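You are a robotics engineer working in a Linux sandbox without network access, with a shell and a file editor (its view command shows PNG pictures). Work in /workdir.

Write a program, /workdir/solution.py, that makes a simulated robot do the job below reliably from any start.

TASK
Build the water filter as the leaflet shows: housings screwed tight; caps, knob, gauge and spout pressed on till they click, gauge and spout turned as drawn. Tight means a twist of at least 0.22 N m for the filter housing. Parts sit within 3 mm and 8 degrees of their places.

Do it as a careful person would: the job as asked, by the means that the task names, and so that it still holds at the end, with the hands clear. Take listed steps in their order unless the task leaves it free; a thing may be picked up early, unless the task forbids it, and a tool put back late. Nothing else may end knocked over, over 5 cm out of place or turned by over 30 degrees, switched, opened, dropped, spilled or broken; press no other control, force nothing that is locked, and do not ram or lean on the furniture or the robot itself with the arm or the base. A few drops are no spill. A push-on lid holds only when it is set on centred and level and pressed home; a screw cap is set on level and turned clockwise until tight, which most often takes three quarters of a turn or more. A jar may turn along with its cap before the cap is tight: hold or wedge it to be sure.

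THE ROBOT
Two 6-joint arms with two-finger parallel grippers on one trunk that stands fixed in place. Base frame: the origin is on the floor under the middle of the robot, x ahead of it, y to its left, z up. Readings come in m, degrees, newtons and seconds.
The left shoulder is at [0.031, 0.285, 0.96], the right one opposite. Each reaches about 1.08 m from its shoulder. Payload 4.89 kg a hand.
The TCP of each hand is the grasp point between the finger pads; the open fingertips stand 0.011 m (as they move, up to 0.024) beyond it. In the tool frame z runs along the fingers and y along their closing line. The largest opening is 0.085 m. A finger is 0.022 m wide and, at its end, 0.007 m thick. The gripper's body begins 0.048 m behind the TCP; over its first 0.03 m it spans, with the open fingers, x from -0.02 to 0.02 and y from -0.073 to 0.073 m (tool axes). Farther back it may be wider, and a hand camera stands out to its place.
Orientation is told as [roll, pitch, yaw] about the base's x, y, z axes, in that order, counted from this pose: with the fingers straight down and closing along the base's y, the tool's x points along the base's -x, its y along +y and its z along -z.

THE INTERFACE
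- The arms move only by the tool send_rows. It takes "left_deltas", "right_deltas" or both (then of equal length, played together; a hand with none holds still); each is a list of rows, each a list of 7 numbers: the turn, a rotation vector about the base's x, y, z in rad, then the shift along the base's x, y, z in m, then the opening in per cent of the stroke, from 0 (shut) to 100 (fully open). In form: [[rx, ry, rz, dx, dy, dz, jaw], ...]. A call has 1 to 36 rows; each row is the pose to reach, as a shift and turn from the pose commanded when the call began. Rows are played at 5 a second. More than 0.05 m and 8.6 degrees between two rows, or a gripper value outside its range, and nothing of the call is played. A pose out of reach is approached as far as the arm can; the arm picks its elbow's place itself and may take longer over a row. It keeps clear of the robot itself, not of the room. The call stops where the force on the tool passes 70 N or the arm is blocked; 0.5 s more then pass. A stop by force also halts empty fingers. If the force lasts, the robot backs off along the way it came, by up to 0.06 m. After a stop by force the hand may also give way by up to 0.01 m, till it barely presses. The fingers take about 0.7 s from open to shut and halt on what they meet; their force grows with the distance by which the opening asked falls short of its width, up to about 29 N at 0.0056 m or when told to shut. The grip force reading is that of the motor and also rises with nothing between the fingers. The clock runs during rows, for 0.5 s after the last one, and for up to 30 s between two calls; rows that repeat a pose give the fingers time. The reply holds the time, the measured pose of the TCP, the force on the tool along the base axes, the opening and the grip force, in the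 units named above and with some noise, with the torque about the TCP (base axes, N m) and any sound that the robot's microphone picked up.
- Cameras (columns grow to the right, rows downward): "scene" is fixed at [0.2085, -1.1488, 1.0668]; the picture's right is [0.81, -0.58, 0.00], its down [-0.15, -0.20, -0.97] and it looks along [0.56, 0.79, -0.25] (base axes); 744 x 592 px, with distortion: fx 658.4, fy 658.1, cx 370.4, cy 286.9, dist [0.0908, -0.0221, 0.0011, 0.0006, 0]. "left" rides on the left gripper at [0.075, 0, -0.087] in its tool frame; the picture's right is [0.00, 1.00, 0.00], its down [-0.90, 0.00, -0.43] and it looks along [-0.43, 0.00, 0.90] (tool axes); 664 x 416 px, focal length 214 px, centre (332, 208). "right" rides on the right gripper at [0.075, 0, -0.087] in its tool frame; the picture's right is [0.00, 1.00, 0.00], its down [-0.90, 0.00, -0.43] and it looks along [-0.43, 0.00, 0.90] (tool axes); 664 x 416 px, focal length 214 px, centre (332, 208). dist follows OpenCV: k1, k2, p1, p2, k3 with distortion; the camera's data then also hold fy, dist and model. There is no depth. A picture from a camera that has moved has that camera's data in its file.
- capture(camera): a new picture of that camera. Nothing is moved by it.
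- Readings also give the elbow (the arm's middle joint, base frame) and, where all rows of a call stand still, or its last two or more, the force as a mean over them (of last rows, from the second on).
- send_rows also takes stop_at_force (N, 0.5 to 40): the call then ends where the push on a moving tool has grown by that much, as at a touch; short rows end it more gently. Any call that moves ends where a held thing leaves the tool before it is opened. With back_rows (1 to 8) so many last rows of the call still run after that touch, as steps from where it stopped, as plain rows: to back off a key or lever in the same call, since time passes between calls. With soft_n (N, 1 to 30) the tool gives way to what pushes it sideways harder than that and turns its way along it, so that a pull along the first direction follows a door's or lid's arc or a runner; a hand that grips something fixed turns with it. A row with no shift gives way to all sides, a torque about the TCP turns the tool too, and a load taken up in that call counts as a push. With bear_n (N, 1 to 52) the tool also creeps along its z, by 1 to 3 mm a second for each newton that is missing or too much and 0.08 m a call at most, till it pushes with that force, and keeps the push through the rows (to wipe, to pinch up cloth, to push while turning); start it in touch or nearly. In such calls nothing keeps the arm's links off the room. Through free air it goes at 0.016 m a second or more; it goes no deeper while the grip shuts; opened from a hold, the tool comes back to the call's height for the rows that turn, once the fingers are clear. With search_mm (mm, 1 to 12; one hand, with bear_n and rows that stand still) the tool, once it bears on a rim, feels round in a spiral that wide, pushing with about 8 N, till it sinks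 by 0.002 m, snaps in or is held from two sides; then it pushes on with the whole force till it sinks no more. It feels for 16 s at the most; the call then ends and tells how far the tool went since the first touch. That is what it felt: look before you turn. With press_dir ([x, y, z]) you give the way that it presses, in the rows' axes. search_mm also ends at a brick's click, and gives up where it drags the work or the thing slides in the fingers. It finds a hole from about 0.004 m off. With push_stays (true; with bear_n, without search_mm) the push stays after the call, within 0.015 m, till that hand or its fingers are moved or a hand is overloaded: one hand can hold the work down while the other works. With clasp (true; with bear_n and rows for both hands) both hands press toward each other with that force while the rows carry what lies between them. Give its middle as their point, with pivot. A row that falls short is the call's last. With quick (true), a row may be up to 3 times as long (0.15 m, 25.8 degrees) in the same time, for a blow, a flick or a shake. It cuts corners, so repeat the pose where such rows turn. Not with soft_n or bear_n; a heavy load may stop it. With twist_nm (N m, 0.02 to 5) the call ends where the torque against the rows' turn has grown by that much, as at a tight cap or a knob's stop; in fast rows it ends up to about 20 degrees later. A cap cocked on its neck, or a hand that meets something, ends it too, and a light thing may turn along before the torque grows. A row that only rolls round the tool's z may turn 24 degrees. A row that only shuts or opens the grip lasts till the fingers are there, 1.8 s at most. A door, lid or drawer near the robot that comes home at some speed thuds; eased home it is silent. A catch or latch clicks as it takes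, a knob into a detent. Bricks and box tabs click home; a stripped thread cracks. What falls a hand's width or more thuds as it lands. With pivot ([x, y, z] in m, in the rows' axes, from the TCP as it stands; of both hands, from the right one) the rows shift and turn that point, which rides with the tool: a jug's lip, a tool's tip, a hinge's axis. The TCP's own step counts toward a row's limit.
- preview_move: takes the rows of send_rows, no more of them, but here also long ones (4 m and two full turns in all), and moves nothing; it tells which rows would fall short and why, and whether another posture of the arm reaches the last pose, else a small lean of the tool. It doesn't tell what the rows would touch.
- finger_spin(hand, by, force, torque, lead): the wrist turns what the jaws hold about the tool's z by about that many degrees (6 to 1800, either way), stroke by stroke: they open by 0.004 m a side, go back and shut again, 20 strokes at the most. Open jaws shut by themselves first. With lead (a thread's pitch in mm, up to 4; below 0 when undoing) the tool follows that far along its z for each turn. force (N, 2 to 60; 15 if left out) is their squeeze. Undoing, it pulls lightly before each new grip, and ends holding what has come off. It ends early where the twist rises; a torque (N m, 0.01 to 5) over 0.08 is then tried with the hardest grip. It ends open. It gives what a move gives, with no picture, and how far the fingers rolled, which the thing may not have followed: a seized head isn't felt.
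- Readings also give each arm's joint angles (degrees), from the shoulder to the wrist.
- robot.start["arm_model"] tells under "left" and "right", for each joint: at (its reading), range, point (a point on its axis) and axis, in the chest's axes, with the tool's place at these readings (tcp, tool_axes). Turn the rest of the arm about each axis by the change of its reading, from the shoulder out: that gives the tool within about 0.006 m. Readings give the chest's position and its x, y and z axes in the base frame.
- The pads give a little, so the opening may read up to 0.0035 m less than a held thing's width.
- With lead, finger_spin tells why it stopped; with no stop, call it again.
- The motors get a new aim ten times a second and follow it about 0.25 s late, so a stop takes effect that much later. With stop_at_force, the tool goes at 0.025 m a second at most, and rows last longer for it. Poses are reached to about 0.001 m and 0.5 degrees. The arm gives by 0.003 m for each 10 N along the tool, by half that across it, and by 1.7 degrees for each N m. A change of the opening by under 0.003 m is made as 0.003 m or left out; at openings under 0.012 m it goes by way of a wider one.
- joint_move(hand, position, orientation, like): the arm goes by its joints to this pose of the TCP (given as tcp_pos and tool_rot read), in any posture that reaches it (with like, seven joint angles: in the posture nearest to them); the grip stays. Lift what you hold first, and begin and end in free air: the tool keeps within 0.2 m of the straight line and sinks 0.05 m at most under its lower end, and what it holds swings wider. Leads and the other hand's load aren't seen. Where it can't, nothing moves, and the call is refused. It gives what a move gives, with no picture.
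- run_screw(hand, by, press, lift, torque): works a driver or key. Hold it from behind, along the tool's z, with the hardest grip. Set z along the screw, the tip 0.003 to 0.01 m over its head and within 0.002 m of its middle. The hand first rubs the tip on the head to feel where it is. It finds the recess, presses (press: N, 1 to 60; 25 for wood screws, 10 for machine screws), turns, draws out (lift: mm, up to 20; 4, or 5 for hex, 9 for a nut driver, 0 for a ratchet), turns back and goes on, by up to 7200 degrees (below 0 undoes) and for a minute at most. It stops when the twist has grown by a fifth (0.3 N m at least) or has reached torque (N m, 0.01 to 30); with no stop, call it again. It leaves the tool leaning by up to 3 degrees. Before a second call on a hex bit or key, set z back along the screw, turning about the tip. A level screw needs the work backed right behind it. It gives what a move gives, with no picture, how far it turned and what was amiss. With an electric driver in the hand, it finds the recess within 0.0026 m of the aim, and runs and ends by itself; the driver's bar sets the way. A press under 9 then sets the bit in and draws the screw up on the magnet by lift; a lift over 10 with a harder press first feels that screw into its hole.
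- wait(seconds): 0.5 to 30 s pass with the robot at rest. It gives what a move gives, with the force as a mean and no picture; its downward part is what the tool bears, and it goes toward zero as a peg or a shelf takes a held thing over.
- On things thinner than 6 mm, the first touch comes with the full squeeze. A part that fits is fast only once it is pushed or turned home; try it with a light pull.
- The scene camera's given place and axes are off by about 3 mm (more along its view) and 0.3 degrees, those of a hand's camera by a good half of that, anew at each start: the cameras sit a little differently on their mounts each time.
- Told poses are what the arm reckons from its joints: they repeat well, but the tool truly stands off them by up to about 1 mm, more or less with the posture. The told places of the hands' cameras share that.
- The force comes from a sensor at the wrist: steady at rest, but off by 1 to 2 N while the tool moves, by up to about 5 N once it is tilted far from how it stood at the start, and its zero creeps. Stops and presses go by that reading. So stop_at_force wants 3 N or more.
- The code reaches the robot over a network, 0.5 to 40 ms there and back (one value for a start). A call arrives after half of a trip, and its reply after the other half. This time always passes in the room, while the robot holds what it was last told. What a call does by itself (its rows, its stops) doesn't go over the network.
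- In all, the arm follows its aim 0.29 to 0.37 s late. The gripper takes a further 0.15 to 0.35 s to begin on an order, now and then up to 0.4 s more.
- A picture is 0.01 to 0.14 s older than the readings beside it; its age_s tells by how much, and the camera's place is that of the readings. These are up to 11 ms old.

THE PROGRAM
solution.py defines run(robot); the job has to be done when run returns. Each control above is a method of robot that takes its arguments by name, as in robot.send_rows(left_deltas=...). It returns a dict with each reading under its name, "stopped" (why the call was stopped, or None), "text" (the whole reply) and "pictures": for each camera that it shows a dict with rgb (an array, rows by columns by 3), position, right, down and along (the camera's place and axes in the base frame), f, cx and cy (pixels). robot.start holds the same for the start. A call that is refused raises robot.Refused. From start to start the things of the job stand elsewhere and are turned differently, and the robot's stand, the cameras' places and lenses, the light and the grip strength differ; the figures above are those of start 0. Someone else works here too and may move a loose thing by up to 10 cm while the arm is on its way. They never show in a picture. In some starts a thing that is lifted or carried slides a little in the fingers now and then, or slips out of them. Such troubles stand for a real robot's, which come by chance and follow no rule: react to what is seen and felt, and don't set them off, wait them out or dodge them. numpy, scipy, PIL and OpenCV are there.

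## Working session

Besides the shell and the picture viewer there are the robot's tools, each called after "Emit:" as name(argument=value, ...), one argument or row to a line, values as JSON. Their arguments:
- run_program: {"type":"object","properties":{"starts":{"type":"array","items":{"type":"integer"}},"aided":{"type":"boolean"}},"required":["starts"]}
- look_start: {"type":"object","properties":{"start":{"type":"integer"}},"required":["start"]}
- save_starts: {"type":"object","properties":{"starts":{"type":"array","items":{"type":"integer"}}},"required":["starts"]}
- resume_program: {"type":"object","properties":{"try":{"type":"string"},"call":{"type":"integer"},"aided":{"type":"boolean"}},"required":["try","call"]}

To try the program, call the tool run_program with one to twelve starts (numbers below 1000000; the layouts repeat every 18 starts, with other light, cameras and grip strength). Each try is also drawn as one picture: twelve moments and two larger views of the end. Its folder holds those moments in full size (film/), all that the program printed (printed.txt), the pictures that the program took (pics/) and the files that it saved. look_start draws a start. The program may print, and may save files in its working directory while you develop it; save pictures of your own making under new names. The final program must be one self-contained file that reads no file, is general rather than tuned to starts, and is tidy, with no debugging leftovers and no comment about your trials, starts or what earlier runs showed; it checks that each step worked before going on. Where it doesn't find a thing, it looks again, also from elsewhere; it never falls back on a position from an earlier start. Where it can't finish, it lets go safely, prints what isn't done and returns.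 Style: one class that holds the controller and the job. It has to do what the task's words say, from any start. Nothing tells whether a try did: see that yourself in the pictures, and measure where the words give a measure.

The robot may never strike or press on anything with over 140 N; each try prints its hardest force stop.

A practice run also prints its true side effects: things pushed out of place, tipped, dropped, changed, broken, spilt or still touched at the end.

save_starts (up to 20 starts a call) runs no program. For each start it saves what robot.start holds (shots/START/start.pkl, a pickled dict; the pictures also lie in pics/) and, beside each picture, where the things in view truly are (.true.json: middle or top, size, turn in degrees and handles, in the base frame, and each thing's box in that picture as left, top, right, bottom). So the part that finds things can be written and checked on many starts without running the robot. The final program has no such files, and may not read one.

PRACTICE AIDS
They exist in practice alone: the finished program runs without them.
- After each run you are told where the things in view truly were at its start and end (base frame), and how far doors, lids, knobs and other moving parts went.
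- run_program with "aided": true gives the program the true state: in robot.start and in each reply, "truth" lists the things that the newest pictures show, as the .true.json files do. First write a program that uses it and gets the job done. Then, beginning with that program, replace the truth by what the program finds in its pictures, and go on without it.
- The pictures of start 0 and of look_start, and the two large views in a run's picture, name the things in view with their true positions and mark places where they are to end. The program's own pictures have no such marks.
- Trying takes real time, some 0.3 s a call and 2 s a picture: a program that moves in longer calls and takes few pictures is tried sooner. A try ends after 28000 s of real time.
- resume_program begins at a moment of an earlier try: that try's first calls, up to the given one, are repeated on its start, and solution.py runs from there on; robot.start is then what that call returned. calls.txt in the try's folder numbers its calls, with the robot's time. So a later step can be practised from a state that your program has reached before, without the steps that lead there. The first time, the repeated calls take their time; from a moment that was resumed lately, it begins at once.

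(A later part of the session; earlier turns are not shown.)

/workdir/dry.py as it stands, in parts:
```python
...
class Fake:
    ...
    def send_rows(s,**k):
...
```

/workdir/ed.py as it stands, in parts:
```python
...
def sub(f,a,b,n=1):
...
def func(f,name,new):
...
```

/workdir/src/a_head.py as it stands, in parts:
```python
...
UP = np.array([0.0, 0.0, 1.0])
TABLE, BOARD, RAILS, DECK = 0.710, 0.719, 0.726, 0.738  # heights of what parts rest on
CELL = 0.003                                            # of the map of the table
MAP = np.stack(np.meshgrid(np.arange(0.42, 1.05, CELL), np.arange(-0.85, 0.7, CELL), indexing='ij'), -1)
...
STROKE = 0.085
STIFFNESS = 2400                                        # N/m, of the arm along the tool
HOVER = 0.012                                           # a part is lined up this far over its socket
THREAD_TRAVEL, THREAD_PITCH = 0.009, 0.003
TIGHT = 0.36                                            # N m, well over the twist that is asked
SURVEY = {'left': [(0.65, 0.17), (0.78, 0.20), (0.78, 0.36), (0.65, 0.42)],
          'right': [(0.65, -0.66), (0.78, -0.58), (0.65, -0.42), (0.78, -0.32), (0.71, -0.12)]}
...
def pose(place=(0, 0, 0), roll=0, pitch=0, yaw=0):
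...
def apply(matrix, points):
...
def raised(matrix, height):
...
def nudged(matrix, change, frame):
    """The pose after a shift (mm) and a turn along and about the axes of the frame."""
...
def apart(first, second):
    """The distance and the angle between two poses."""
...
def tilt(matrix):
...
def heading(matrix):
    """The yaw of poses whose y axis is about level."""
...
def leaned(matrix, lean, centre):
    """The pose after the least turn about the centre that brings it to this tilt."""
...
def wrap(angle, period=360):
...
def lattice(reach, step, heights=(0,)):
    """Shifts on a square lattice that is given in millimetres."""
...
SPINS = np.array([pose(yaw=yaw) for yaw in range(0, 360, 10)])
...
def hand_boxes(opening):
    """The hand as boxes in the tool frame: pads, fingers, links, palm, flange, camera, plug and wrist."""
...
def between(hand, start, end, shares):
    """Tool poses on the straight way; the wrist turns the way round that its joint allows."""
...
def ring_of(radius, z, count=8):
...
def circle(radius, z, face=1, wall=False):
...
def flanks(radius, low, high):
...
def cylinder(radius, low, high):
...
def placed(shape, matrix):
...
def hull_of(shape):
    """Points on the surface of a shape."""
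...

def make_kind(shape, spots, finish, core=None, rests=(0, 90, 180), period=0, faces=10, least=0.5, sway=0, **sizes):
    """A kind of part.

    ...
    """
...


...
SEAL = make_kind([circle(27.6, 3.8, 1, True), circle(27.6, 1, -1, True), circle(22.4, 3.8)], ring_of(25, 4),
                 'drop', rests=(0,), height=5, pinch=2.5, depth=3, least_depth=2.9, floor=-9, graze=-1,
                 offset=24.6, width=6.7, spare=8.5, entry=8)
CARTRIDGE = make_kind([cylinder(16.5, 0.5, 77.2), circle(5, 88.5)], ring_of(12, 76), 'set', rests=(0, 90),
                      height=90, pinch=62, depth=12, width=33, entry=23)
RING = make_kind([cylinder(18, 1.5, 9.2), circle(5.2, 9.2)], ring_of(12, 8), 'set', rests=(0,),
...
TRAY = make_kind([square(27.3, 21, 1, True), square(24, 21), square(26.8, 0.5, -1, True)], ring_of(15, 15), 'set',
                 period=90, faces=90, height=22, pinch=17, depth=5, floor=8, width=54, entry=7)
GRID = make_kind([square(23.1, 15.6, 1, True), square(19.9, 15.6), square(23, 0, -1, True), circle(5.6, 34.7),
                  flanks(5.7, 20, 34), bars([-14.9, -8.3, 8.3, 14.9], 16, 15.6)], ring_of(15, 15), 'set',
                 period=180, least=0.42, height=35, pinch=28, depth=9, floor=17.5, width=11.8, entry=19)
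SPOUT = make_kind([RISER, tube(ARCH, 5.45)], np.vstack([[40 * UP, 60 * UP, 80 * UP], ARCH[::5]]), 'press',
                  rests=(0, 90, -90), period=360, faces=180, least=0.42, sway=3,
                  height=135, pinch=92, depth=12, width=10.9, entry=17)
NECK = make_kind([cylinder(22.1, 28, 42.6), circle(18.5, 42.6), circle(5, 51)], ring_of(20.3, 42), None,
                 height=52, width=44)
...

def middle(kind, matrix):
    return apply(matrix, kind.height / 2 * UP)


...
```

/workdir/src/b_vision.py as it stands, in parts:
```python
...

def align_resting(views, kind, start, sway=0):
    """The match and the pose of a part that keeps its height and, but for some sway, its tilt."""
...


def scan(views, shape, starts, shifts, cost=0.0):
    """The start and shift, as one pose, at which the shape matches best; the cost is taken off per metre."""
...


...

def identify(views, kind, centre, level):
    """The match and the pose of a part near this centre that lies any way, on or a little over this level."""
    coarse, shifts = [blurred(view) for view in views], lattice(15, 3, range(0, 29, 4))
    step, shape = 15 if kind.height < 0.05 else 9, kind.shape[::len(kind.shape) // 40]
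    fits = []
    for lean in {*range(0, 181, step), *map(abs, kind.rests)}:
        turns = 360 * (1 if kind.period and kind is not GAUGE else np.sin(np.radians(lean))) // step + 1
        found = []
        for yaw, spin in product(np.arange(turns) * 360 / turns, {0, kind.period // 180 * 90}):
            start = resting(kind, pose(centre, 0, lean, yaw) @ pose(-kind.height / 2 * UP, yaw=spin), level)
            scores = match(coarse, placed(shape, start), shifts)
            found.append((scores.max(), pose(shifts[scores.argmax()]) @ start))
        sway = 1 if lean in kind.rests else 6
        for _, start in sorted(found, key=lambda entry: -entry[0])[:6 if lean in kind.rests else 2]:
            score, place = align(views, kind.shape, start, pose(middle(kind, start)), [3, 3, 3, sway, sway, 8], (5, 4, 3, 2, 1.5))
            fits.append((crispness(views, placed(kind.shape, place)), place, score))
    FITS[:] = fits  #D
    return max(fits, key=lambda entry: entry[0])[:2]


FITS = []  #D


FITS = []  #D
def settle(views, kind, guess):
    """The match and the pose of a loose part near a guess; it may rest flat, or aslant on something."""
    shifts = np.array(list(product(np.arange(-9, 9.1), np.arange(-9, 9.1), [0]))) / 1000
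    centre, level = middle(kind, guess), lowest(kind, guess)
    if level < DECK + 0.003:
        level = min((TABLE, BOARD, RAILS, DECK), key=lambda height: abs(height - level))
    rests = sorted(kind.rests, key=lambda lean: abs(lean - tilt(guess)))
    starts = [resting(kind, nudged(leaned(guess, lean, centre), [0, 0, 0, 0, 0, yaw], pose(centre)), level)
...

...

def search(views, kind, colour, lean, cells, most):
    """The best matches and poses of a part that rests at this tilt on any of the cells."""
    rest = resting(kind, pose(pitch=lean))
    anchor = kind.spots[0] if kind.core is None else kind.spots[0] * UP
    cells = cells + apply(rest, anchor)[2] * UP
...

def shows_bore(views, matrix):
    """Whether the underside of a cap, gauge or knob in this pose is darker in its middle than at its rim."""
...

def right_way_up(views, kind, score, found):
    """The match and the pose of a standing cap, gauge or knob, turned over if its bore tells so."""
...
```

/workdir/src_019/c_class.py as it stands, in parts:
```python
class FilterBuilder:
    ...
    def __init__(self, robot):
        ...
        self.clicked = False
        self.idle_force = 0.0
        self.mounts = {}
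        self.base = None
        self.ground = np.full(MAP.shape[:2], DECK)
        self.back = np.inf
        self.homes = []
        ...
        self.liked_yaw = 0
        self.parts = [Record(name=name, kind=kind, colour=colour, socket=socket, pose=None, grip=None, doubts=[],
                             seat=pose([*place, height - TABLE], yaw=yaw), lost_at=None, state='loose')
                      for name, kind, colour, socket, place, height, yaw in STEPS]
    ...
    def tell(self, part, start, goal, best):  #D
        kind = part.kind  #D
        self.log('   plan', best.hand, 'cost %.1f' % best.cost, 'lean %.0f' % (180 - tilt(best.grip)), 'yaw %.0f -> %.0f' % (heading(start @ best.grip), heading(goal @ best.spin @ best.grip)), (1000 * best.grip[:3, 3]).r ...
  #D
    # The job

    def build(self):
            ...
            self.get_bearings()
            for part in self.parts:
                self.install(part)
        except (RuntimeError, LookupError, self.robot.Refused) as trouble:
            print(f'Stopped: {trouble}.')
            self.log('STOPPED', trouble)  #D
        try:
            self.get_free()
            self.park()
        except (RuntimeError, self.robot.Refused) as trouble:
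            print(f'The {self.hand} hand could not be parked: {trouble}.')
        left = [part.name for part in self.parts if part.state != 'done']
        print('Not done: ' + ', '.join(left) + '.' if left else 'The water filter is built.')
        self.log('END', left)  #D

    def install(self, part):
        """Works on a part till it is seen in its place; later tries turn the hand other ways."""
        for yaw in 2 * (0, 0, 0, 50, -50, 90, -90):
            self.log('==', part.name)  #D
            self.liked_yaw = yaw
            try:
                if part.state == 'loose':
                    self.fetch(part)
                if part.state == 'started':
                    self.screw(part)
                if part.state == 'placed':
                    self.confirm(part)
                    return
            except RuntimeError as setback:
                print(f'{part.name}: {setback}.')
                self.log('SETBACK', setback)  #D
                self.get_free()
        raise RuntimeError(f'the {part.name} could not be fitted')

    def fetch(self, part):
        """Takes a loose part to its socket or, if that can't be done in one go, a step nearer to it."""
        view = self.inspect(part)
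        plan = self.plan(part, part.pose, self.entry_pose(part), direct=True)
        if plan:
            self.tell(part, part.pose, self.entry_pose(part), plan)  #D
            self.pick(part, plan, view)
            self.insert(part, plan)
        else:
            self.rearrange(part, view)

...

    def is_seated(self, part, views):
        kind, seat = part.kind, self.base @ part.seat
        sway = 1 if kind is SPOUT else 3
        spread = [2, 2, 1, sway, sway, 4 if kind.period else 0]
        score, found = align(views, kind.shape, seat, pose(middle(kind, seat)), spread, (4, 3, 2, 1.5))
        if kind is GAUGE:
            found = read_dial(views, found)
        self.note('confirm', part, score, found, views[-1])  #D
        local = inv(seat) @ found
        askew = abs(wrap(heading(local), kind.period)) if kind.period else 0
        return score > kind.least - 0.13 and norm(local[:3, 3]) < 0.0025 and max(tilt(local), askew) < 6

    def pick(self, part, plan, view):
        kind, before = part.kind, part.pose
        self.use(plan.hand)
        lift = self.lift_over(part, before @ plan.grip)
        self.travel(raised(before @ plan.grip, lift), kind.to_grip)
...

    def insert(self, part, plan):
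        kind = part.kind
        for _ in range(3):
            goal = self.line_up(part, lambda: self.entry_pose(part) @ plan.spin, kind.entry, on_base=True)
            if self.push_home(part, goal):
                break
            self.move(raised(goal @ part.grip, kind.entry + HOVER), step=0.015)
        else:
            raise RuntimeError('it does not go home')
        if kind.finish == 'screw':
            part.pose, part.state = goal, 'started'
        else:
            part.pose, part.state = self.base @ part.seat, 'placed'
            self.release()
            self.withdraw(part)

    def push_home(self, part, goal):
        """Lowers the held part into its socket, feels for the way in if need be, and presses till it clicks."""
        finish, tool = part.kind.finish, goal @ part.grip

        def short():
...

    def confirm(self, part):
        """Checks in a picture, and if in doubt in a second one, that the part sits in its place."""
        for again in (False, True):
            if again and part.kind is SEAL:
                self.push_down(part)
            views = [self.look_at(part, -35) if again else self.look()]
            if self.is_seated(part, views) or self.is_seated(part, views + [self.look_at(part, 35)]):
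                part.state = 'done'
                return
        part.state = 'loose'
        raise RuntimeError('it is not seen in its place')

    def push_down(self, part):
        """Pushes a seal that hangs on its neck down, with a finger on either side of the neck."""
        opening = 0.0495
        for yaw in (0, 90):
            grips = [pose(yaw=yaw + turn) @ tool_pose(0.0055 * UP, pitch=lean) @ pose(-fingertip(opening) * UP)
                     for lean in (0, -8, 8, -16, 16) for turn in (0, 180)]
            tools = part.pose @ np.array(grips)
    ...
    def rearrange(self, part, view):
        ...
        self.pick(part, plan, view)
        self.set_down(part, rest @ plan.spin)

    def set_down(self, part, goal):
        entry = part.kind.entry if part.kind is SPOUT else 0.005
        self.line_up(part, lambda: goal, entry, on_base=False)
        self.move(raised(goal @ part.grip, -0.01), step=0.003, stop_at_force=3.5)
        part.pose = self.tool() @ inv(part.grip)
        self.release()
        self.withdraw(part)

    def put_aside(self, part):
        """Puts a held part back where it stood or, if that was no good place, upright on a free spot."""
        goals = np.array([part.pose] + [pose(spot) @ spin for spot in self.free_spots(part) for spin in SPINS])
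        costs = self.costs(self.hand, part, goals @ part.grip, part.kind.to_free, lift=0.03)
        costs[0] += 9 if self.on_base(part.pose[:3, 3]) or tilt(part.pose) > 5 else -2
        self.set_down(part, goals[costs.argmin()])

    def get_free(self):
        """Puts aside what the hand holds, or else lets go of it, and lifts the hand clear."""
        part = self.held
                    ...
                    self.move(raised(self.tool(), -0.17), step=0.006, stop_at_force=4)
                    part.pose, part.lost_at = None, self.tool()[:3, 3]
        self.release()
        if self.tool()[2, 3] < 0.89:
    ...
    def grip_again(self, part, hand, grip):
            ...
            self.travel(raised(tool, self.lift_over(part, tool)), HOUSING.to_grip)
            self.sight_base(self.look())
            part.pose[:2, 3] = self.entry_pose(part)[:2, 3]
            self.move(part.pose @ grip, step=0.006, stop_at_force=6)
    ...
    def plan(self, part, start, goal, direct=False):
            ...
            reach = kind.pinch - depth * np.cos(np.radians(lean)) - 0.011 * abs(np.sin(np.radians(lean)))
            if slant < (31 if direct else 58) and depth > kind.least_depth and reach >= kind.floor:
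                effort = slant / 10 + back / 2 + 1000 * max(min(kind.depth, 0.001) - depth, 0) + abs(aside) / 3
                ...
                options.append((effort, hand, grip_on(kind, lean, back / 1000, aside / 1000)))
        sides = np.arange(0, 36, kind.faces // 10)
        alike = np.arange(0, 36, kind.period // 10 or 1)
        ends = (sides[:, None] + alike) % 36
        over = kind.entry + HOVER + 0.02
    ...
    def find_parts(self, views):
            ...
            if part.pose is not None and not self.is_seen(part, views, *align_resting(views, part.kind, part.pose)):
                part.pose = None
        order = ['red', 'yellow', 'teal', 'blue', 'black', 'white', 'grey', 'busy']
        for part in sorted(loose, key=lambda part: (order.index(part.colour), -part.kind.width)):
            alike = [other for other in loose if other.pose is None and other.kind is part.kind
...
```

```bash
cd /workdir && cp -r src src_019b && cat > e2.py <<'EOF'
from ed import *
sub('a', "TABLE, BOARD, RAILS, DECK = 0.710, 0.719, 0.726, 0.738  # heights of what parts rest on\nCELL = 0.003                                            # of the map of the table",
 "LEVELS = TABLE, BOARD, RAILS, DECK = 0.710, 0.719, 0.726, 0.738  # heights of what parts rest on\nCELL = 0.003                                                     # of the map of the table")
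sub('a', "STIFFNESS = 2400                                        # N/m, of the arm along the tool\nHOVER = 0.012                                           # a part is lined up this far over its socket",
 "STIFFNESS = np.array([5000, 5000, 2400])                         # N/m, of the arm with the fingers down\nHOVER = 0.012                                                    # a part is lined up this far over its socket")
sub('a', "TIGHT = 0.36                                            # N m, well over the twist that is asked",
 "TIGHT = 0.36                                                     # N m, well over the twist that is asked\nTEST = {}  #D")
func('a', 'make_kind', r'''
def make_kind(shape, spots, finish, core=None, rests=(0, 90, 180), spins=(0, 0, 0, 0), sides=range(0, 360, 10),
              period=0, least=0.5, sway=0, **sizes):
    """A kind of part.

    spots: where its colour shows; finish: how it is fitted; core: what is round of a part that is not; rests
    and spins: the tilts at which it can lie, and its turn about its own axis then; sides: from where it can be
    gripped; period: the turn after which it looks the same (0 if round); least: the match that counts as seen;
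    sway: how far it may lean where it stands. Of the sizes, pinch and offset tell where it is gripped, depth
    how far the fingertips go past there, floor how low on the part they may go and graze how near to the
    ground, entry how far the part sinks into its socket, and spare and slack how much wider than the part the
    fingers open to grip it and to let it go.
    """
    usual = {'offset': 0, 'least_depth': -3.1, 'floor': 0, 'graze': 1.2, 'spare': 12, 'slack': 7}
    sizes = {name: size / 1000 for name, size in {**usual, **sizes}.items()}
    shape = np.vstack(shape)
    hull = np.vstack([hull_of(shape), 0 * UP, sizes['height'] * UP])
    return Record(shape=shape, hull=hull, spots=spots / 1000, finish=finish, core=core, rests=list(zip(rests, spins)),
                  sides=np.array(sides) // 10, period=period, least=least, sway=sway, **sizes,
                  to_grip=sizes['width'] + sizes['spare'], to_free=sizes['width'] + sizes['slack'])
''')
sub('a', "CARTRIDGE = make_kind([cylinder(16.5, 0.5, 77.2), circle(5, 88.5)], ring_of(12, 76), 'set', rests=(0, 90),\n                      height=90, pinch=62, depth=12, width=33, entry=23)",
 "CARTRIDGE = make_kind([cylinder(16.5, 0.5, 77.2), circle(5, 88.5, 1, True), flanks(5, 78, 88)], ring_of(12, 76),\n                      'set', rests=(0, 90), height=90, pinch=62, depth=12, width=33, entry=23)")
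sub('a', "period=90, faces=90, height=22", "sides=(0, 90, 180, 270), period=90, height=22")
sub('a', "                 period=180, least=0.42, height=35, pinch=28, depth=9, floor=17.5, width=11.8, entry=19)",
 "                 rests=(0, 90, 90, 132), spins=(0, 0, 90, 0), period=180, least=0.42,\n                 height=35, pinch=28, depth=9, floor=17.5, width=11.8, entry=19)")
sub('a', "                  rests=(0, 90, -90), period=360, faces=180, least=0.42, sway=3,\n                  height=135, pinch=92, depth=12, width=10.9, entry=17)",
 "                  core=np.vstack([cylinder(12, 0, 29.5), flanks(5.4, 35, 100)]), rests=(0, 90, 90, 63),\n"
 "                  spins=(0, 0, 180, -90), sides=(90, 270), period=360, least=0.42, sway=3,\n"
 "                  height=135, pinch=92, depth=12, width=10.9, entry=17)\n"
 "FLAT_SPOUT = Record(**{**vars(SPOUT), 'sides': np.array([0, 18]), 'pinch': 0.06, 'depth': 0.006})")
sub('a', "def middle(kind, matrix):", '''def lying(kind, lean, spin=0, yaw=0):
    """The pose of a part that rests with its middle over the origin."""
    return resting(kind, pose(pitch=lean, yaw=yaw) @ pose(-kind.height / 2 * UP, yaw=spin))


def middle(kind, matrix):''')

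func('b', 'align_resting', r'''
def shows_yaw(kind, matrix):
    return bool(kind.period) or 8 < tilt(matrix) < 172


def align_resting(views, kind, start):
    """The match and the pose of a part that keeps its height and, but for its sway, its tilt."""
    spread = [3, 3, 0, kind.sway, kind.sway, 5 * shows_yaw(kind, start)]
    return align(views, kind.shape, start, pose(middle(kind, start)), spread)
''')
func('b', 'identify', r'''
def identify(views, kind, centre, level):
    """The pose of a part near this centre that lies any way, on or a little over this level."""
    coarse, shifts = [blurred(view) for view in views], lattice(15, 3, range(0, 29, 4))
    step, thinned = 15 if kind.height < 0.05 else 9, kind.shape[::len(kind.shape) // 40]
    fits = []
    for lean, spin in {*kind.rests, *product(range(0, 181, step), [spin for _, spin in kind.rests])}:
        usual = (lean, spin) in kind.rests
        count = 360 * (1 if kind.period and kind is not GAUGE else np.sin(np.radians(lean))) // step + 1
        starts = [pose([*centre[:2], level]) @ lying(kind, lean, spin, yaw) for yaw in np.arange(count) * 360 / count]
        scores = np.array([match(coarse, placed(thinned, start), shifts) for start in starts])
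        for index in np.argsort(-scores.max(1))[:6 if usual else 2]:
            start, sway = pose(shifts[scores[index].argmax()]) @ starts[index], 1 if usual else 6
            found = align(views, kind.shape, start, pose(middle(kind, start)), [3, 3, 3, sway, sway, 8],
                          (5, 4, 3, 2, 1.5))[1]
            fits.append((crispness(views, placed(kind.shape, found)) + 0.03 * usual, found))
    FITS[:] = fits  #D
    return laid_flat(views, kind, best_of(fits)[1])


def laid_flat(views, kind, found):
    """The pose, set at the nearest right angle on the nearest level if it matches about as well so."""
    flat = leaned(found, 90 * round(tilt(found) / 90), middle(kind, found))
    level = min(LEVELS, key=lambda level: abs(level - lowest(kind, flat)))
    score, flat = align_resting(views, kind, resting(kind, flat, level))
    return flat if score > match(views, placed(kind.shape, found))[0] - 0.08 else found
''')
sub('b', "FITS = []  #D\n\n\nFITS = []  #D\n", "FITS = []  #D\n")
sub('b', "def scan(views, shape, starts, shifts, cost=0.0):", '''def best_of(fits):
    return max(fits, key=lambda entry: entry[0])


def scan(views, shape, starts, shifts, cost=0.0):''')
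func('b', 'settle', r'''
def settle(views, kind, guess):
    """The match and the pose of a loose part near a guess, at the same tilt and height."""
    yaws = range(-9, 10, 3) if shows_yaw(kind, guess) else [0]
    starts = [nudged(guess, [0, 0, 0, 0, 0, yaw], pose(middle(kind, guess))) for yaw in yaws]
    return align_resting(views, kind, scan(views, kind.shape, starts, lattice(9, 1)))
''')
sub('b', '''def search(views, kind, colour, lean, cells, most):
    """The best matches and poses of a part that rests at this tilt on any of the cells."""
    rest = resting(kind, pose(pitch=lean))
''', '''def search(views, kind, colour, cells, most, lean=0, spin=0):
    """The best matches and poses of a part that rests in this way on any of the cells."""
    rest = lying(kind, lean, spin)
''')
func('b', 'shows_bore', r'''
def bore_seen(views, matrix):
    """From -1 to 1: whether the underside of a part in this pose is darker in its middle than at its rim."""
    votes, weights = 0.0, 0.3
    for view in views:
        toward = view.place - matrix[:3, 3]
        facing = max(-matrix[:3, 2] @ toward / norm(toward), 0)
        inner, outer = (np.median(tints_at([view], apply(matrix, ring_of(radius, 0, 16)))[:, 2])
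                        for radius in (0.003, 0.007))
        votes += facing * np.clip((outer - inner - 0.25) / 0.15, -1, 1)
        weights += facing
    return votes / weights
''')
func('b', 'right_way_up', r'''
def right_way_up(views, kind, found):
    """The match and the pose of a cap, gauge or knob, turned end for end if its outline and its bore tell so."""
    fits = [settle(views, kind, start) for start in (found, found @ pose(kind.height * UP, pitch=180))]
    WAYS[:] = [(round(s, 2), round(crispness(views, placed(kind.shape, p)), 2), round(bore_seen(views, p), 2), round(tilt(p))) for s, p in fits]  #D
    return max(fits, key=lambda entry: entry[0] + 0.2 * bore_seen(views, entry[1]))
''')
sub('b', "FITS = []  #D\n", "FITS, WAYS = [], []  #D\n")
EOF
python3 e2.py && grep -n "no longer\|otherwise\|SETBACK" runs/019_*/log.txt runs/018_*/log.txt | head -40; sed -n 1,40p runs/019_start7/printed.txt
```

```text
runs/019_start1/log.txt:280: 966.4    38 SETBACK it is no longer where it was
runs/019_start11/log.txt:235: 889.6    29 SETBACK the base is not where it was
runs/019_start13/log.txt:296:1065.7    39 SETBACK it slipped out of the fingers
runs/019_start13/log.txt:359:1241.2    48 SETBACK the arm was held up on its way
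runs/019_start16/log.txt:146: 412.3    40 SETBACK it slipped out of the fingers
runs/019_start16/log.txt:278:1154.5    93 SETBACK it is no longer where it was
runs/019_start16/log.txt:287:1217.3    96 SETBACK the fingers did not close on it
runs/019_start16/log.txt:314:1250.8    96 SETBACK the arm was held up on its way
runs/019_start16/log.txt:344:1366.2   100 SETBACK it does not go home
runs/019_start16/log.txt:352:1394.0   103 SETBACK it lies otherwise than it seemed
runs/019_start16/log.txt:380:1451.6   104 SETBACK the arm was held up on its way
runs/019_start16/log.txt:393:1492.0   107 SETBACK it slipped out of the fingers
runs/019_start16/log.txt:482:1776.3   122 SETBACK it is not seen in its place
runs/019_start16/log.txt:492:1793.2   123 SETBACK the base is not where it was
runs/019_start7/log.txt:315:1111.7    44 SETBACK the base is not where it was
runs/019_start7/log.txt:327:1145.3    46 SETBACK the base is not where it was
runs/019_start7/log.txt:339:1178.3    49 SETBACK the base is not where it was
runs/019_start7/log.txt:351:1211.0    51 SETBACK the base is not where it was
runs/019_start7/log.txt:381:1292.8    55 SETBACK it is not seen in its place
runs/019_start9/log.txt:44:  90.1    17 SETBACK it slipped out of the fingers
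runs/018_start0/log.txt:45:  87.5    19 SETBACK it slipped out of the fingers
runs/018_start0/log.txt:114: 277.9    25 SETBACK it slipped out of the fingers
runs/018_start0/log.txt:294:1059.5    39 SETBACK it slipped out of the fingers
runs/018_start0/log.txt:341:1188.1    47 SETBACK it has slid too far in the fingers
runs/018_start0/log.txt:355:1245.1    51 SETBACK it lies otherwise than it seemed
runs/018_start0/log.txt:366:1262.2    52 SETBACK it has slid too far in the fingers
runs/018_start0/log.txt:374:1280.2    52 SETBACK it is no longer where it was
runs/018_start0/log.txt:402:1373.8    53 SETBACK it does not go home
runs/018_start0/log.txt:419:1433.7    55 SETBACK it has slid too far in the fingers
runs/018_start0/log.txt:443:1581.2    62 SETBACK it was not found
runs/018_start0/log.txt:449:1692.9    70 SETBACK it was not found
runs/018_start0/log.txt:455:1804.8    77 SETBACK it was not found
runs/018_start15/log.txt:67: 130.6    19 SETBACK the fingers did not close on it
runs/018_start15/log.txt:74: 143.0    19 SETBACK the fingers did not close on it
runs/018_start15/log.txt:280: 963.9    51 SETBACK it is no longer where it was
runs/018_start15/log.txt:286: 981.3    56 SETBACK it is no longer where it was
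runs/018_start15/log.txt:292: 997.4    60 SETBACK it is no longer where it was
runs/018_start15/log.txt:298:1015.5    66 SETBACK it is no longer where it was
runs/018_start15/log.txt:304:1034.0    73 SETBACK it is no longer where it was
runs/018_start15/log.txt:310:1052.7    79 SETBACK it is no longer where it was
drip grid: the base is not where it was.
drip grid: the base is not where it was.
drip grid: the base is not where it was.
drip grid: the base is not where it was.
drip grid: it is not seen in its place.
Stopped: the drip grid was not found.
Not done: drip grid, spout.
```

```bash
cd /workdir && grep -n -A22 "== drip grid" runs/019_start7/log.txt | head -40; grep -h "tighten" -A1 runs/019_start0/log.txt | head -30
```

```text
307:1094.3    43 == drip grid
308-1097.7    43    sight1 0.47 [ 771.2 -410.4  736.5] tilt 0.0 yaw -0.3 err [ 0.2 -0.4  0.5] yaw -1 tilt 0
309-1097.7    44    plan right cost 2.0 lean 0 yaw -0 -> 87 [ 0.   0.  43.6] gaps 75 7
310-1099.4    44    sight2 0.51 [ 771.3 -410.4  736.5] tilt 0.0 yaw -0.3 err [ 0.3 -0.4  0.5] yaw -1 tilt 0
311-1104.5    44    width 0.012 [-0.8, 1.2, -0.3]
312-1111.7    44    held 0.46 [697.4 -81.4 790.6] tilt 1.6 yaw 87.0 err [ 0.4 -0.4  0.6] yaw 87 tilt 0
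313-1111.7    44       in hand [ 1.1 -0.2 -0.5] 1.3 deg
314-1111.7    44    base [-1.7 -1.7] 0.17 [730.3  52.1 736. ] tilt 0.0 yaw -92.7 err [ 0.3 -0.9  0. ] yaw -93 tilt 0
315-1111.7    44 SETBACK the base is not where it was
316-1118.9    46    held 0.47 [ 771.5 -410.5  754. ] tilt 0.9 yaw -0.4 err [-0.5 -0.5  1. ] yaw 0 tilt 1
317-1118.9    46       in hand [-0.7  0.1 -0.4] 0.8 deg
318-1122.8    46    * None stopped in row 10 (right hand): the force on the tool changed by as mu
319:1128.1    46 == drip grid
320-1130.5    46    sight1 0.47 [ 771.6 -410.4  736.5] tilt 0.0 yaw -0.4 err [ 0.6 -0.4  0.5] yaw 0 tilt 0
321-1130.5    46    plan right cost 2.0 lean 0 yaw -0 -> 87 [ 0.   0.  43.6] gaps 75 7
322-1132.8    46    sight2 0.50 [ 771.7 -410.4  736.5] tilt 0.0 yaw -0.5 err [ 0.7 -0.4  0.5] yaw 0 tilt 0
323-1138.2    46    width 0.012 [-0.7, 0.2, -0.2]
324-1145.3    46    held 0.44 [697.4 -80.3 790.3] tilt 1.3 yaw 87.7 err [-0.6 -0.3 -0.7] yaw 88 tilt 0
325-1145.3    46       in hand [ 1.2 -0.2 -0. ] 1.4 deg
326-1145.3    46    base [-1.7 -1.7] 0.19 [730.3  52.  736. ] tilt 0.0 yaw -92.7 err [ 0.3 -1.   0. ] yaw -93 tilt 0
327-1145.3    46 SETBACK the base is not where it was
328-1152.8    48    held 0.52 [ 771.8 -409.9  754.6] tilt 0.3 yaw 0.1 err [-0.2  0.1  0.6] yaw 0 tilt 1
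329-1152.8    48       in hand [-0.8  0.1 -0.8] 0.5 deg
330-1156.7    48    * None stopped in row 10 (right hand): the force on the tool changed by as mu
331:1161.7    48 == drip grid
332-1163.5    48    sight1 0.46 [ 772.2 -410.   736.5] tilt 0.0 yaw -1.0 err [0.2 0.  0.5] yaw -1 tilt 0
333-1163.5    48    plan right cost 2.0 lean 0 yaw -1 -> 87 [ 0.   0.  43.6] gaps 76 7
334-1165.8    49    sight2 0.51 [ 772.3 -410.   736.5] tilt 0.0 yaw -0.9 err [0.3 0.  0.5] yaw -1 tilt 0
335-1171.1    49    width 0.012 [-0.5, 0.9, -0.3]
336-1178.3    49    held 0.46 [696.8 -81.3 790.1] tilt 1.6 yaw 87.8 err [-0.2 -0.3  0.1] yaw 87 tilt 0
337-1178.3    49       in hand [ 1.3 -0.4  0.1] 1.6 deg
338-1178.3    49    base [-1.8 -1.6] 0.19 [730.3  52.1 736. ] tilt 0.0 yaw -92.7 err [ 0.3 -0.9  0. ] yaw -93 tilt 0
339-1178.3    49 SETBACK the base is not where it was
340-1185.7    50    held 0.50 [ 772.4 -409.8  754.6] tilt 0.3 yaw -0.8 err [0.4 0.2 0.6] yaw -1 tilt 2
341-1185.7    50       in hand [-0.3  0.2 -0.7] 0.1 deg
342-1189.6    50    * None stopped in row 11 (right hand): the force on the tool changed by as mu
343:1194.7    50 == drip grid
344-1196.4    50    sight1 0.46 [ 773.1 -409.8  736.5] tilt 0.0 yaw -1.4 err [0.1 0.2 0.5] yaw -2 tilt 0
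345-1196.4    51    plan right cost 2.0 lean 0 yaw -1 -> 87 [ 0.   0.  43.6] gaps 77 7
346-1198.8    51    sight2 0.49 [ 773.  -409.8  736.5] tilt 0.0 yaw -1.5 err [0.  0.2 0.5] yaw -2 tilt 0
 506.9    26    tighten 0.330 None
 507.8    26    tighten 0.460 None
 511.1    26    confirm 0.35 [801.8  48.2 795.1] tilt 0.1 yaw -92.9 err [0.8 1.2 0.1] yaw 171 tilt 0
--
 675.6    28    tighten 0.310 None
 676.5    28    tighten 0.490 None
 679.9    28    confirm 0.36 [798.2 -33.6 795. ] tilt 0.2 yaw -92.7 err [0.2 1.4 0. ] yaw -159 tilt 0
--
 863.3    29    tighten 0.290 None
 864.2    29    tighten 0.420 None
 867.4    29    confirm 0.40 [ 795.5 -116.9  795. ] tilt 0.4 yaw -92.6 
```

```bash
cd /workdir && cat > e3.py <<'EOF'
from ed import *
sub('c', "        self.idle_force = 0.0\n", "        self.idle_force = self.idle_torque = np.zeros(3)\n")
sub('c', "        self.ground = np.full(MAP.shape[:2], DECK)\n", "        self.tops = self.ground = np.full(MAP.shape[:2], DECK)\n")
sub('c', '''pose=None, grip=None, doubts=[],
                             seat=pose([*place, height - TABLE], yaw=yaw), lost_at=None, state='loose')''',
 '''state='loose',
                             seat=pose([*place, height - TABLE], yaw=yaw), pose=None, grip=None, home=None,
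                             left_at=None, radius=np.inf, leads=[], doubts=[])''')
sub('c', "    # The job\n", r'''    def inject(self, part, start, end):  #D
        if not hasattr(self, 'rng'):  #D
            self.rng, self.dropped = np.random.default_rng(int(1e4 * self.robot.start['left_tcp_pos'][0]) + TEST.get('seed', 0)), set()  #D
        if apart(start, end)[0] > 0.1 and part.name not in self.dropped:  #D
            self.dropped.add(part.name)  #D
            if self.rng.random() < TEST.get('drop', 0) and any(w in part.name for w in TEST.get('which', [''])):  #D
                count = int(np.clip(1.5 * max(apart(start, end)[0] / 0.045, apart(start, end)[1] / 7) + 1, 4, 35))  #D
                times = np.arange(1, count + 1) / count  #D
                tools = between(self.hand, start, end, times ** 2 * (3 - 2 * times))[0]  #D
                first = int(self.rng.uniform(0.05, 0.6) * count)  #D
                rows = [[*Rotation.from_matrix(t[:3, :3] @ start[:3, :3].T).as_rotvec().tolist(), *(t - start)[:3, 3].tolist(), 0.0 if n < first else 100 * part.kind.to_free / STROKE] for n, t in enumerate(tools[:first + 3])]  #D
                self.reply = self.robot.send_rows(**{f'{self.hand}_deltas': rows})  #D
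                self.opening = part.kind.to_free  #D
                self.log('INJECTED DROP', part.name, self.tool()[:3, 3].round(3), self.reply.get('heard'))  #D
                self.lose(part)  #D
                raise RuntimeError('it slipped out of the fingers')  #D
  #D
    # The job
''')
sub('c', '''            for part in self.parts:
                self.install(part)
''', '''            for part in self.parts:
                if TEST:  #D
                    needs = [p for p in self.parts[:self.parts.index(part)] if (p.seat[:2, 3] == part.seat[:2, 3]).all()]  #D
                    if any(w in part.name for w in TEST.get('only', [''])) and all(p.state == 'done' for p in needs):  #D
                        try:  #D
                            self.install(part)  #D
                        except (RuntimeError, LookupError) as trouble:  #D
                            self.log('GAVE UP', part.name, trouble)  #D
                            print('GAVE UP', part.name, trouble)  #D
                            self.get_free()  #D
                    continue  #D
                self.install(part)
''')
func('c', 'install', r'''
    def install(self, part):
        """Works on a part till it is seen in its place; later tries turn the hand other ways."""
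        upset = False
        for yaw in 2 * (0, 0, 0, 50, -50, 90, -90):
            self.log('==', part.name)  #D
            self.liked_yaw = yaw
            try:
                if upset:
                    upset = False
                    self.get_free()
                    self.check_base()
                if part.state == 'loose':
                    self.fetch(part)
                if part.state == 'started':
                    self.screw(part)
                if part.state == 'placed':
                    self.confirm(part)
                    return
            except RuntimeError as setback:
                print(f'{part.name}: {setback}.')
                self.log('SETBACK', setback)  #D
                upset = True
        raise RuntimeError(f'the {part.name} could not be fitted')
''')
sub('c', "        view = self.inspect(part)\n", "        views = self.inspect(part)\n")
sub('c', "            self.pick(part, plan, view)\n            self.insert(part, plan)\n        else:\n            self.rearrange(part, view)",
         "            self.pick(part, plan, views)\n            self.insert(part, plan)\n        else:\n            self.rearrange(part, views)")
func('c', 'is_seated', r'''
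    def is_seated(self, part, views):
        kind, seat = part.kind, self.base @ part.seat
        sway = 1 if kind is SPOUT else 3
        yaws = range(-16, 17, 2) if kind.period and kind is not GAUGE else [0]
        start = scan(views, kind.shape, [seat @ pose(yaw=yaw) for yaw in yaws], np.zeros((1, 3)))
        spread = [2, 2, 1, sway, sway, 4 if kind.period else 0]
        score, found = align(views, kind.shape, start, pose(middle(kind, seat)), spread, (4, 3, 2, 1.5))
        if kind is GAUGE:
            found = read_dial(views, found)
        self.note('confirm', part, score, found, views[-1])  #D
        local = inv(seat) @ found
        askew = abs(wrap(heading(local), kind.period)) if kind.period else 0
        self.log('      seat off', (1000 * local[:3, 3]).round(1), 'askew %.1f' % askew)  #D
        return score > kind.least - 0.13 and norm(local[:3, 3]) < 0.0025 and max(tilt(local), askew) < 6
''')
func('c', 'pick', r'''
    def pick(self, part, plan, views):
        kind, before = part.kind, part.pose
        self.use(plan.hand)
        lift = self.lift_over(part, before @ plan.grip)
        self.travel(raised(before @ plan.grip, lift), kind.to_grip)
        close = self.look()
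        if not self.sight(part, [*views, close]) or match([close], placed(kind.shape, part.pose))[0] < kind.least / 2:
            self.leave(part, before)
            raise RuntimeError('it is no longer where it was')
        if apart(before, part.pose)[1] > 15:
            self.leave(part, part.pose)
            raise RuntimeError('it lies otherwise than it seemed')
        tool = part.pose @ plan.grip
        self.move(raised(tool, lift - 0.008))
        self.tare()
        self.move(tool, step=0.006, stop_at_force=6)
        self.leave(part, part.pose)
        if self.tool()[2, 3] - tool[2, 3] > 0.002:
            raise RuntimeError('the fingers met something on the way down')
        self.ease()
        self.squeeze(part)
        part.grip = inv(part.pose) @ self.tool()
        self.move(raised(tool, kind.entry + HOVER if self.on_base(part.pose[:3, 3]) else 0.025), step=0.015)
''')
func('c', 'insert', r'''
    def insert(self, part, plan):
        kind = part.kind
        for _ in range(3):
            goal = self.line_up(part, lambda: self.entry_pose(part) @ plan.spin, kind.entry, on_base=True)
            if self.push_home(part, goal):
                break
            self.ease()
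            self.move(raised(self.tool(), (goal @ part.grip - self.tool())[2, 3] + kind.entry + HOVER), step=0.015)
        else:
            raise RuntimeError('it does not go home')
        if kind.finish == 'screw':
            part.pose, part.state = goal, 'started'
            return
        part.pose, part.state = self.base @ part.seat, 'placed'
        if kind.period == 360:
            self.turn_true(part)
        self.release()
        self.withdraw(part)
''')
func('c', 'push_home', r'''
    def height_over(self, part, goal):
        return (self.tool() - goal @ part.grip)[2, 3]

    def lower(self, part, goal, enough):
        """Lowers the held part onto its goal, and feels for the way in if it stops more than enough short."""
        kind = part.kind
        if any(w in part.name for w in TEST.get('offset', [])) and not hasattr(part, 'misaimed'):  #D
            part.misaimed = np.random.default_rng(int(self.reply['time'] * 10)).uniform(0, 7)  #D
            goal = pose(0.0016 * np.array([np.cos(part.misaimed), np.sin(part.misaimed), 0])) @ goal @ pose(yaw=2 * (kind is GRID))  #D
            self.log('MISAIM', np.cos(part.misaimed).round(2), np.sin(part.misaimed).round(2))  #D
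            self.move(raised(goal @ part.grip, kind.entry + HOVER))  #D
        if kind is GRID:
            return self.tap_in(part, goal)
        self.move(raised(goal @ part.grip, -0.009 if kind is SEAL else -0.004), step=0.005, stop_at_force=5)
        self.log('   lowered: short %.1f' % (1000 * self.height_over(part, goal)), self.reading('force'))  #D
        if kind is not SEAL and self.height_over(part, goal) > enough:
            self.bear(10, search_mm=4)
            self.log('   searched: short %.1f' % (1000 * self.height_over(part, goal)), self.reading('force'))  #D
            self.ease(sideways=True)
            if kind.period == 360 and self.height_over(part, goal) < enough:
                self.turn_true(part)

    def tap_in(self, part, goal):
        """Lowers the grid; where it meets the rim of the tray, lifts it and moves it away from that touch."""
        for _ in range(5):
            self.move(raised(goal @ part.grip, -0.004), step=0.002, stop_at_force=3)
            height = self.height_over(part, goal)
            torque = self.reading('wrist_torque') - self.idle_torque
            self.log('   tapped: short %.1f' % (1000 * height), self.reading('force') - self.idle_force, torque)  #D
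            if height < 0.002:
                return
            self.move(raised(goal @ part.grip, part.kind.entry + 0.003))
            goal = pose(0.0008 * np.cross(torque, UP) / (norm(torque[:2]) + 1e-6)) @ goal
            self.move(raised(goal @ part.grip, part.kind.entry + 0.003))

    def push_home(self, part, goal):
        """Sets the held part into its socket and, if it is one to be pressed on, presses till it clicks."""
        self.clicked = False
        if part.kind.finish != 'press':
            self.lower(part, goal, 0.002)
            return self.height_over(part, goal) < 0.002
        self.lower(part, goal, 0.006)
        for force in (18, 26, 34):
            if not self.clicked and -0.004 < self.height_over(part, goal) < 0.006:
                self.bear(force)
                self.log('   pressed', force, 'short %.1f' % (1000 * self.height_over(part, goal)), self.reading('force'), self.clicked)  #D
        return self.clicked

    def turn_true(self, part):
        """Turns the gauge or the spout, which is held on its post, till it points as drawn."""
        self.ease(sideways=True)
        for _ in range(3):
            self.sight_held(self.look())
            found = self.tool() @ inv(part.grip)
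            askew = wrap(heading(found) - heading(self.base @ part.seat))
            self.log('   askew %.1f' % askew)  #D
            tool = nudged(self.tool(), [0, 0, 0, 0, 0, -askew], pose(found[:3, 3]))
            if abs(askew) < 2.5 or self.gap(hand_boxes(part.kind.to_free), tool[None])[0] < 0.001:
                return
            self.move(tool, twist_nm=0.5)
''')
func('c', 'confirm', r'''
    def confirm(self, part):
        """Checks in a picture, and if in doubt in more of them, that the part sits in its place."""
        for again in (False, True):
            if again and part.kind is SEAL:
                self.push_down(part)
            views = [self.look_at(part, -35) if again else self.look()]
            if not self.is_seated(part, views):
                views.append(self.look_at(part, 35))
                self.sight_base(views)
                if not self.is_seated(part, views):
                    continue
            part.state = 'done'
            return
        part.state = 'loose'
        self.leave(part, part.pose)
        raise RuntimeError('it is not seen in its place')
''')
func('c', 'rearrange', r'''
    def rearrange(self, part, views):
        """Sets a part down elsewhere, a step nearer to a pose from which it can be fitted."""
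        kind, seat, spots = part.kind, self.entry_pose(part), self.free_spots(part)
        choices = []
        for rest in self.stands(part, spots):
            plan = self.plan(part, part.pose, rest)
            then = plan and self.plan(part, rest, seat, direct=True)
            if then:
                choices.append((plan.cost + then.cost + 3 * apart(rest, part.pose)[0], plan, rest))
        if not choices and tilt(part.pose) > 45:
            for spot, (lean, spin), yaw in product(spots, kind.rests[1:3], (90, -90, 50, -50, 130, -130)):
                rest = pose(spot) @ lying(kind, lean, spin, yaw)
                plan = lean < tilt(part.pose) + 45 and self.plan(part, part.pose, rest)
                then = plan and self.plan(part, rest, self.stands(part, [spot])[0] if lean < 135 else rest)
                if then:
                    choices.append((plan.cost + then.cost + 3 * apart(rest, part.pose)[0] + lean / 9, plan, rest))
        if not choices:
            raise RuntimeError('there is no way to grip it')
        _, plan, rest = min(choices, key=lambda choice: choice[0])
        self.log('   rearrange', round(tilt(rest)), rest[:3, 3].round(3), round(heading(rest)), len(choices))  #D
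        self.tell(part, part.pose, rest, plan)  #D
        self.pick(part, plan, views)
        self.set_down(part, rest @ plan.spin)

    def stands(self, part, spots):
        """Poses in which a part stays upright: on the free spots or, for the spout, on the peg it came from."""
        if part.kind is SPOUT:
            return [pose(part.home[:3, 3]) @ pose(yaw=heading(part.home) + yaw) for yaw in range(0, 360, 30)]
        return [pose(spot) @ lying(part.kind, 0, yaw=heading(self.entry_pose(part)) + yaw)
                for spot in spots for yaw in ((0, 90, 180, 270) if part.kind.period else (0,))]
''')
func('c', 'set_down', r'''
    def set_down(self, part, goal):
        on_peg = part.kind is SPOUT and tilt(goal) < 8
        self.line_up(part, lambda: goal, part.kind.entry if on_peg else 0.005, on_base=False)
        if on_peg:
            self.lower(part, goal, 0.004)
        else:
            self.move(raised(goal @ part.grip, -0.01), step=0.003, stop_at_force=3.5)
        part.pose = self.tool() @ inv(part.grip)
        self.leave(part, part.pose)
        self.release()
        self.withdraw(part)
''')
func('c', 'put_aside', r'''
    def put_aside(self, part):
        """Puts a held part back where it stood or, if that was no good place, upright on a free spot."""
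        goals = np.array([part.pose] + [stand @ spin for stand in self.stands(part, self.free_spots(part))
                                        for spin in SPINS[:9 if part.kind.period else 36]])
        costs = self.costs(self.hand, part, goals @ part.grip, part.kind.to_free, lift=0.03)
        costs[0] += 9 if self.on_base(part.pose[:3, 3]) or tilt(part.pose) > 8 else -2
        self.set_down(part, goals[costs.argmin()])
''')
sub('c', "                    part.pose, part.lost_at = None, self.tool()[:3, 3]\n", "                    part.pose = None\n                    self.leave(part, self.tool() @ inv(part.grip))\n")
func('c', 'lose', r'''
    def leave(self, part, place):
        """Notes where a part was last known, so that it is looked at closely and, if need be, sought round there."""
        part.left_at, part.radius, part.leads = middle(part.kind, place), 0.17, []

    def lose(self, part):
        """Notes that the held part is gone; one that fell over its socket is first looked for there."""
        self.held = None
        if part.state == 'loose':
            seat, part.pose = self.base @ part.seat, None
            self.leave(part, self.tool() @ inv(part.grip))
            if norm((part.left_at - seat[:3, 3])[:2]) < 0.012:
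                falls_home = part.kind.finish in ('set', 'drop')
                part.pose, part.state = (seat, 'placed') if falls_home else (self.entry_pose(part), 'loose')
''')
sub('c', "            self.sight_base(self.look())\n", "            self.sight_base([self.look()])\n")
# plan
sub('c', '''        kind = part.kind
        options = []
''', '''        kind = FLAT_SPOUT if part.kind is SPOUT and abs(start[2, 0]) > 0.7 > abs(start[2, 1]) else part.kind
        options = []
''')
sub('c', "            if slant < (31 if direct else 58) and depth > kind.least_depth and reach >= kind.floor:",
         "            if slant < 58 and (abs(lean) < 31 or not direct) and depth > kind.least_depth and reach >= kind.floor:")
sub('c', "        sides = np.arange(0, 36, kind.faces // 10)\n        alike = np.arange(0, 36, kind.period // 10 or 1)\n",
         "        sides, alike = kind.sides, np.arange(0, 36, kind.period // 10 or 1)\n")
EOF
python3 e3.py && echo ok
```

```text
ok
```

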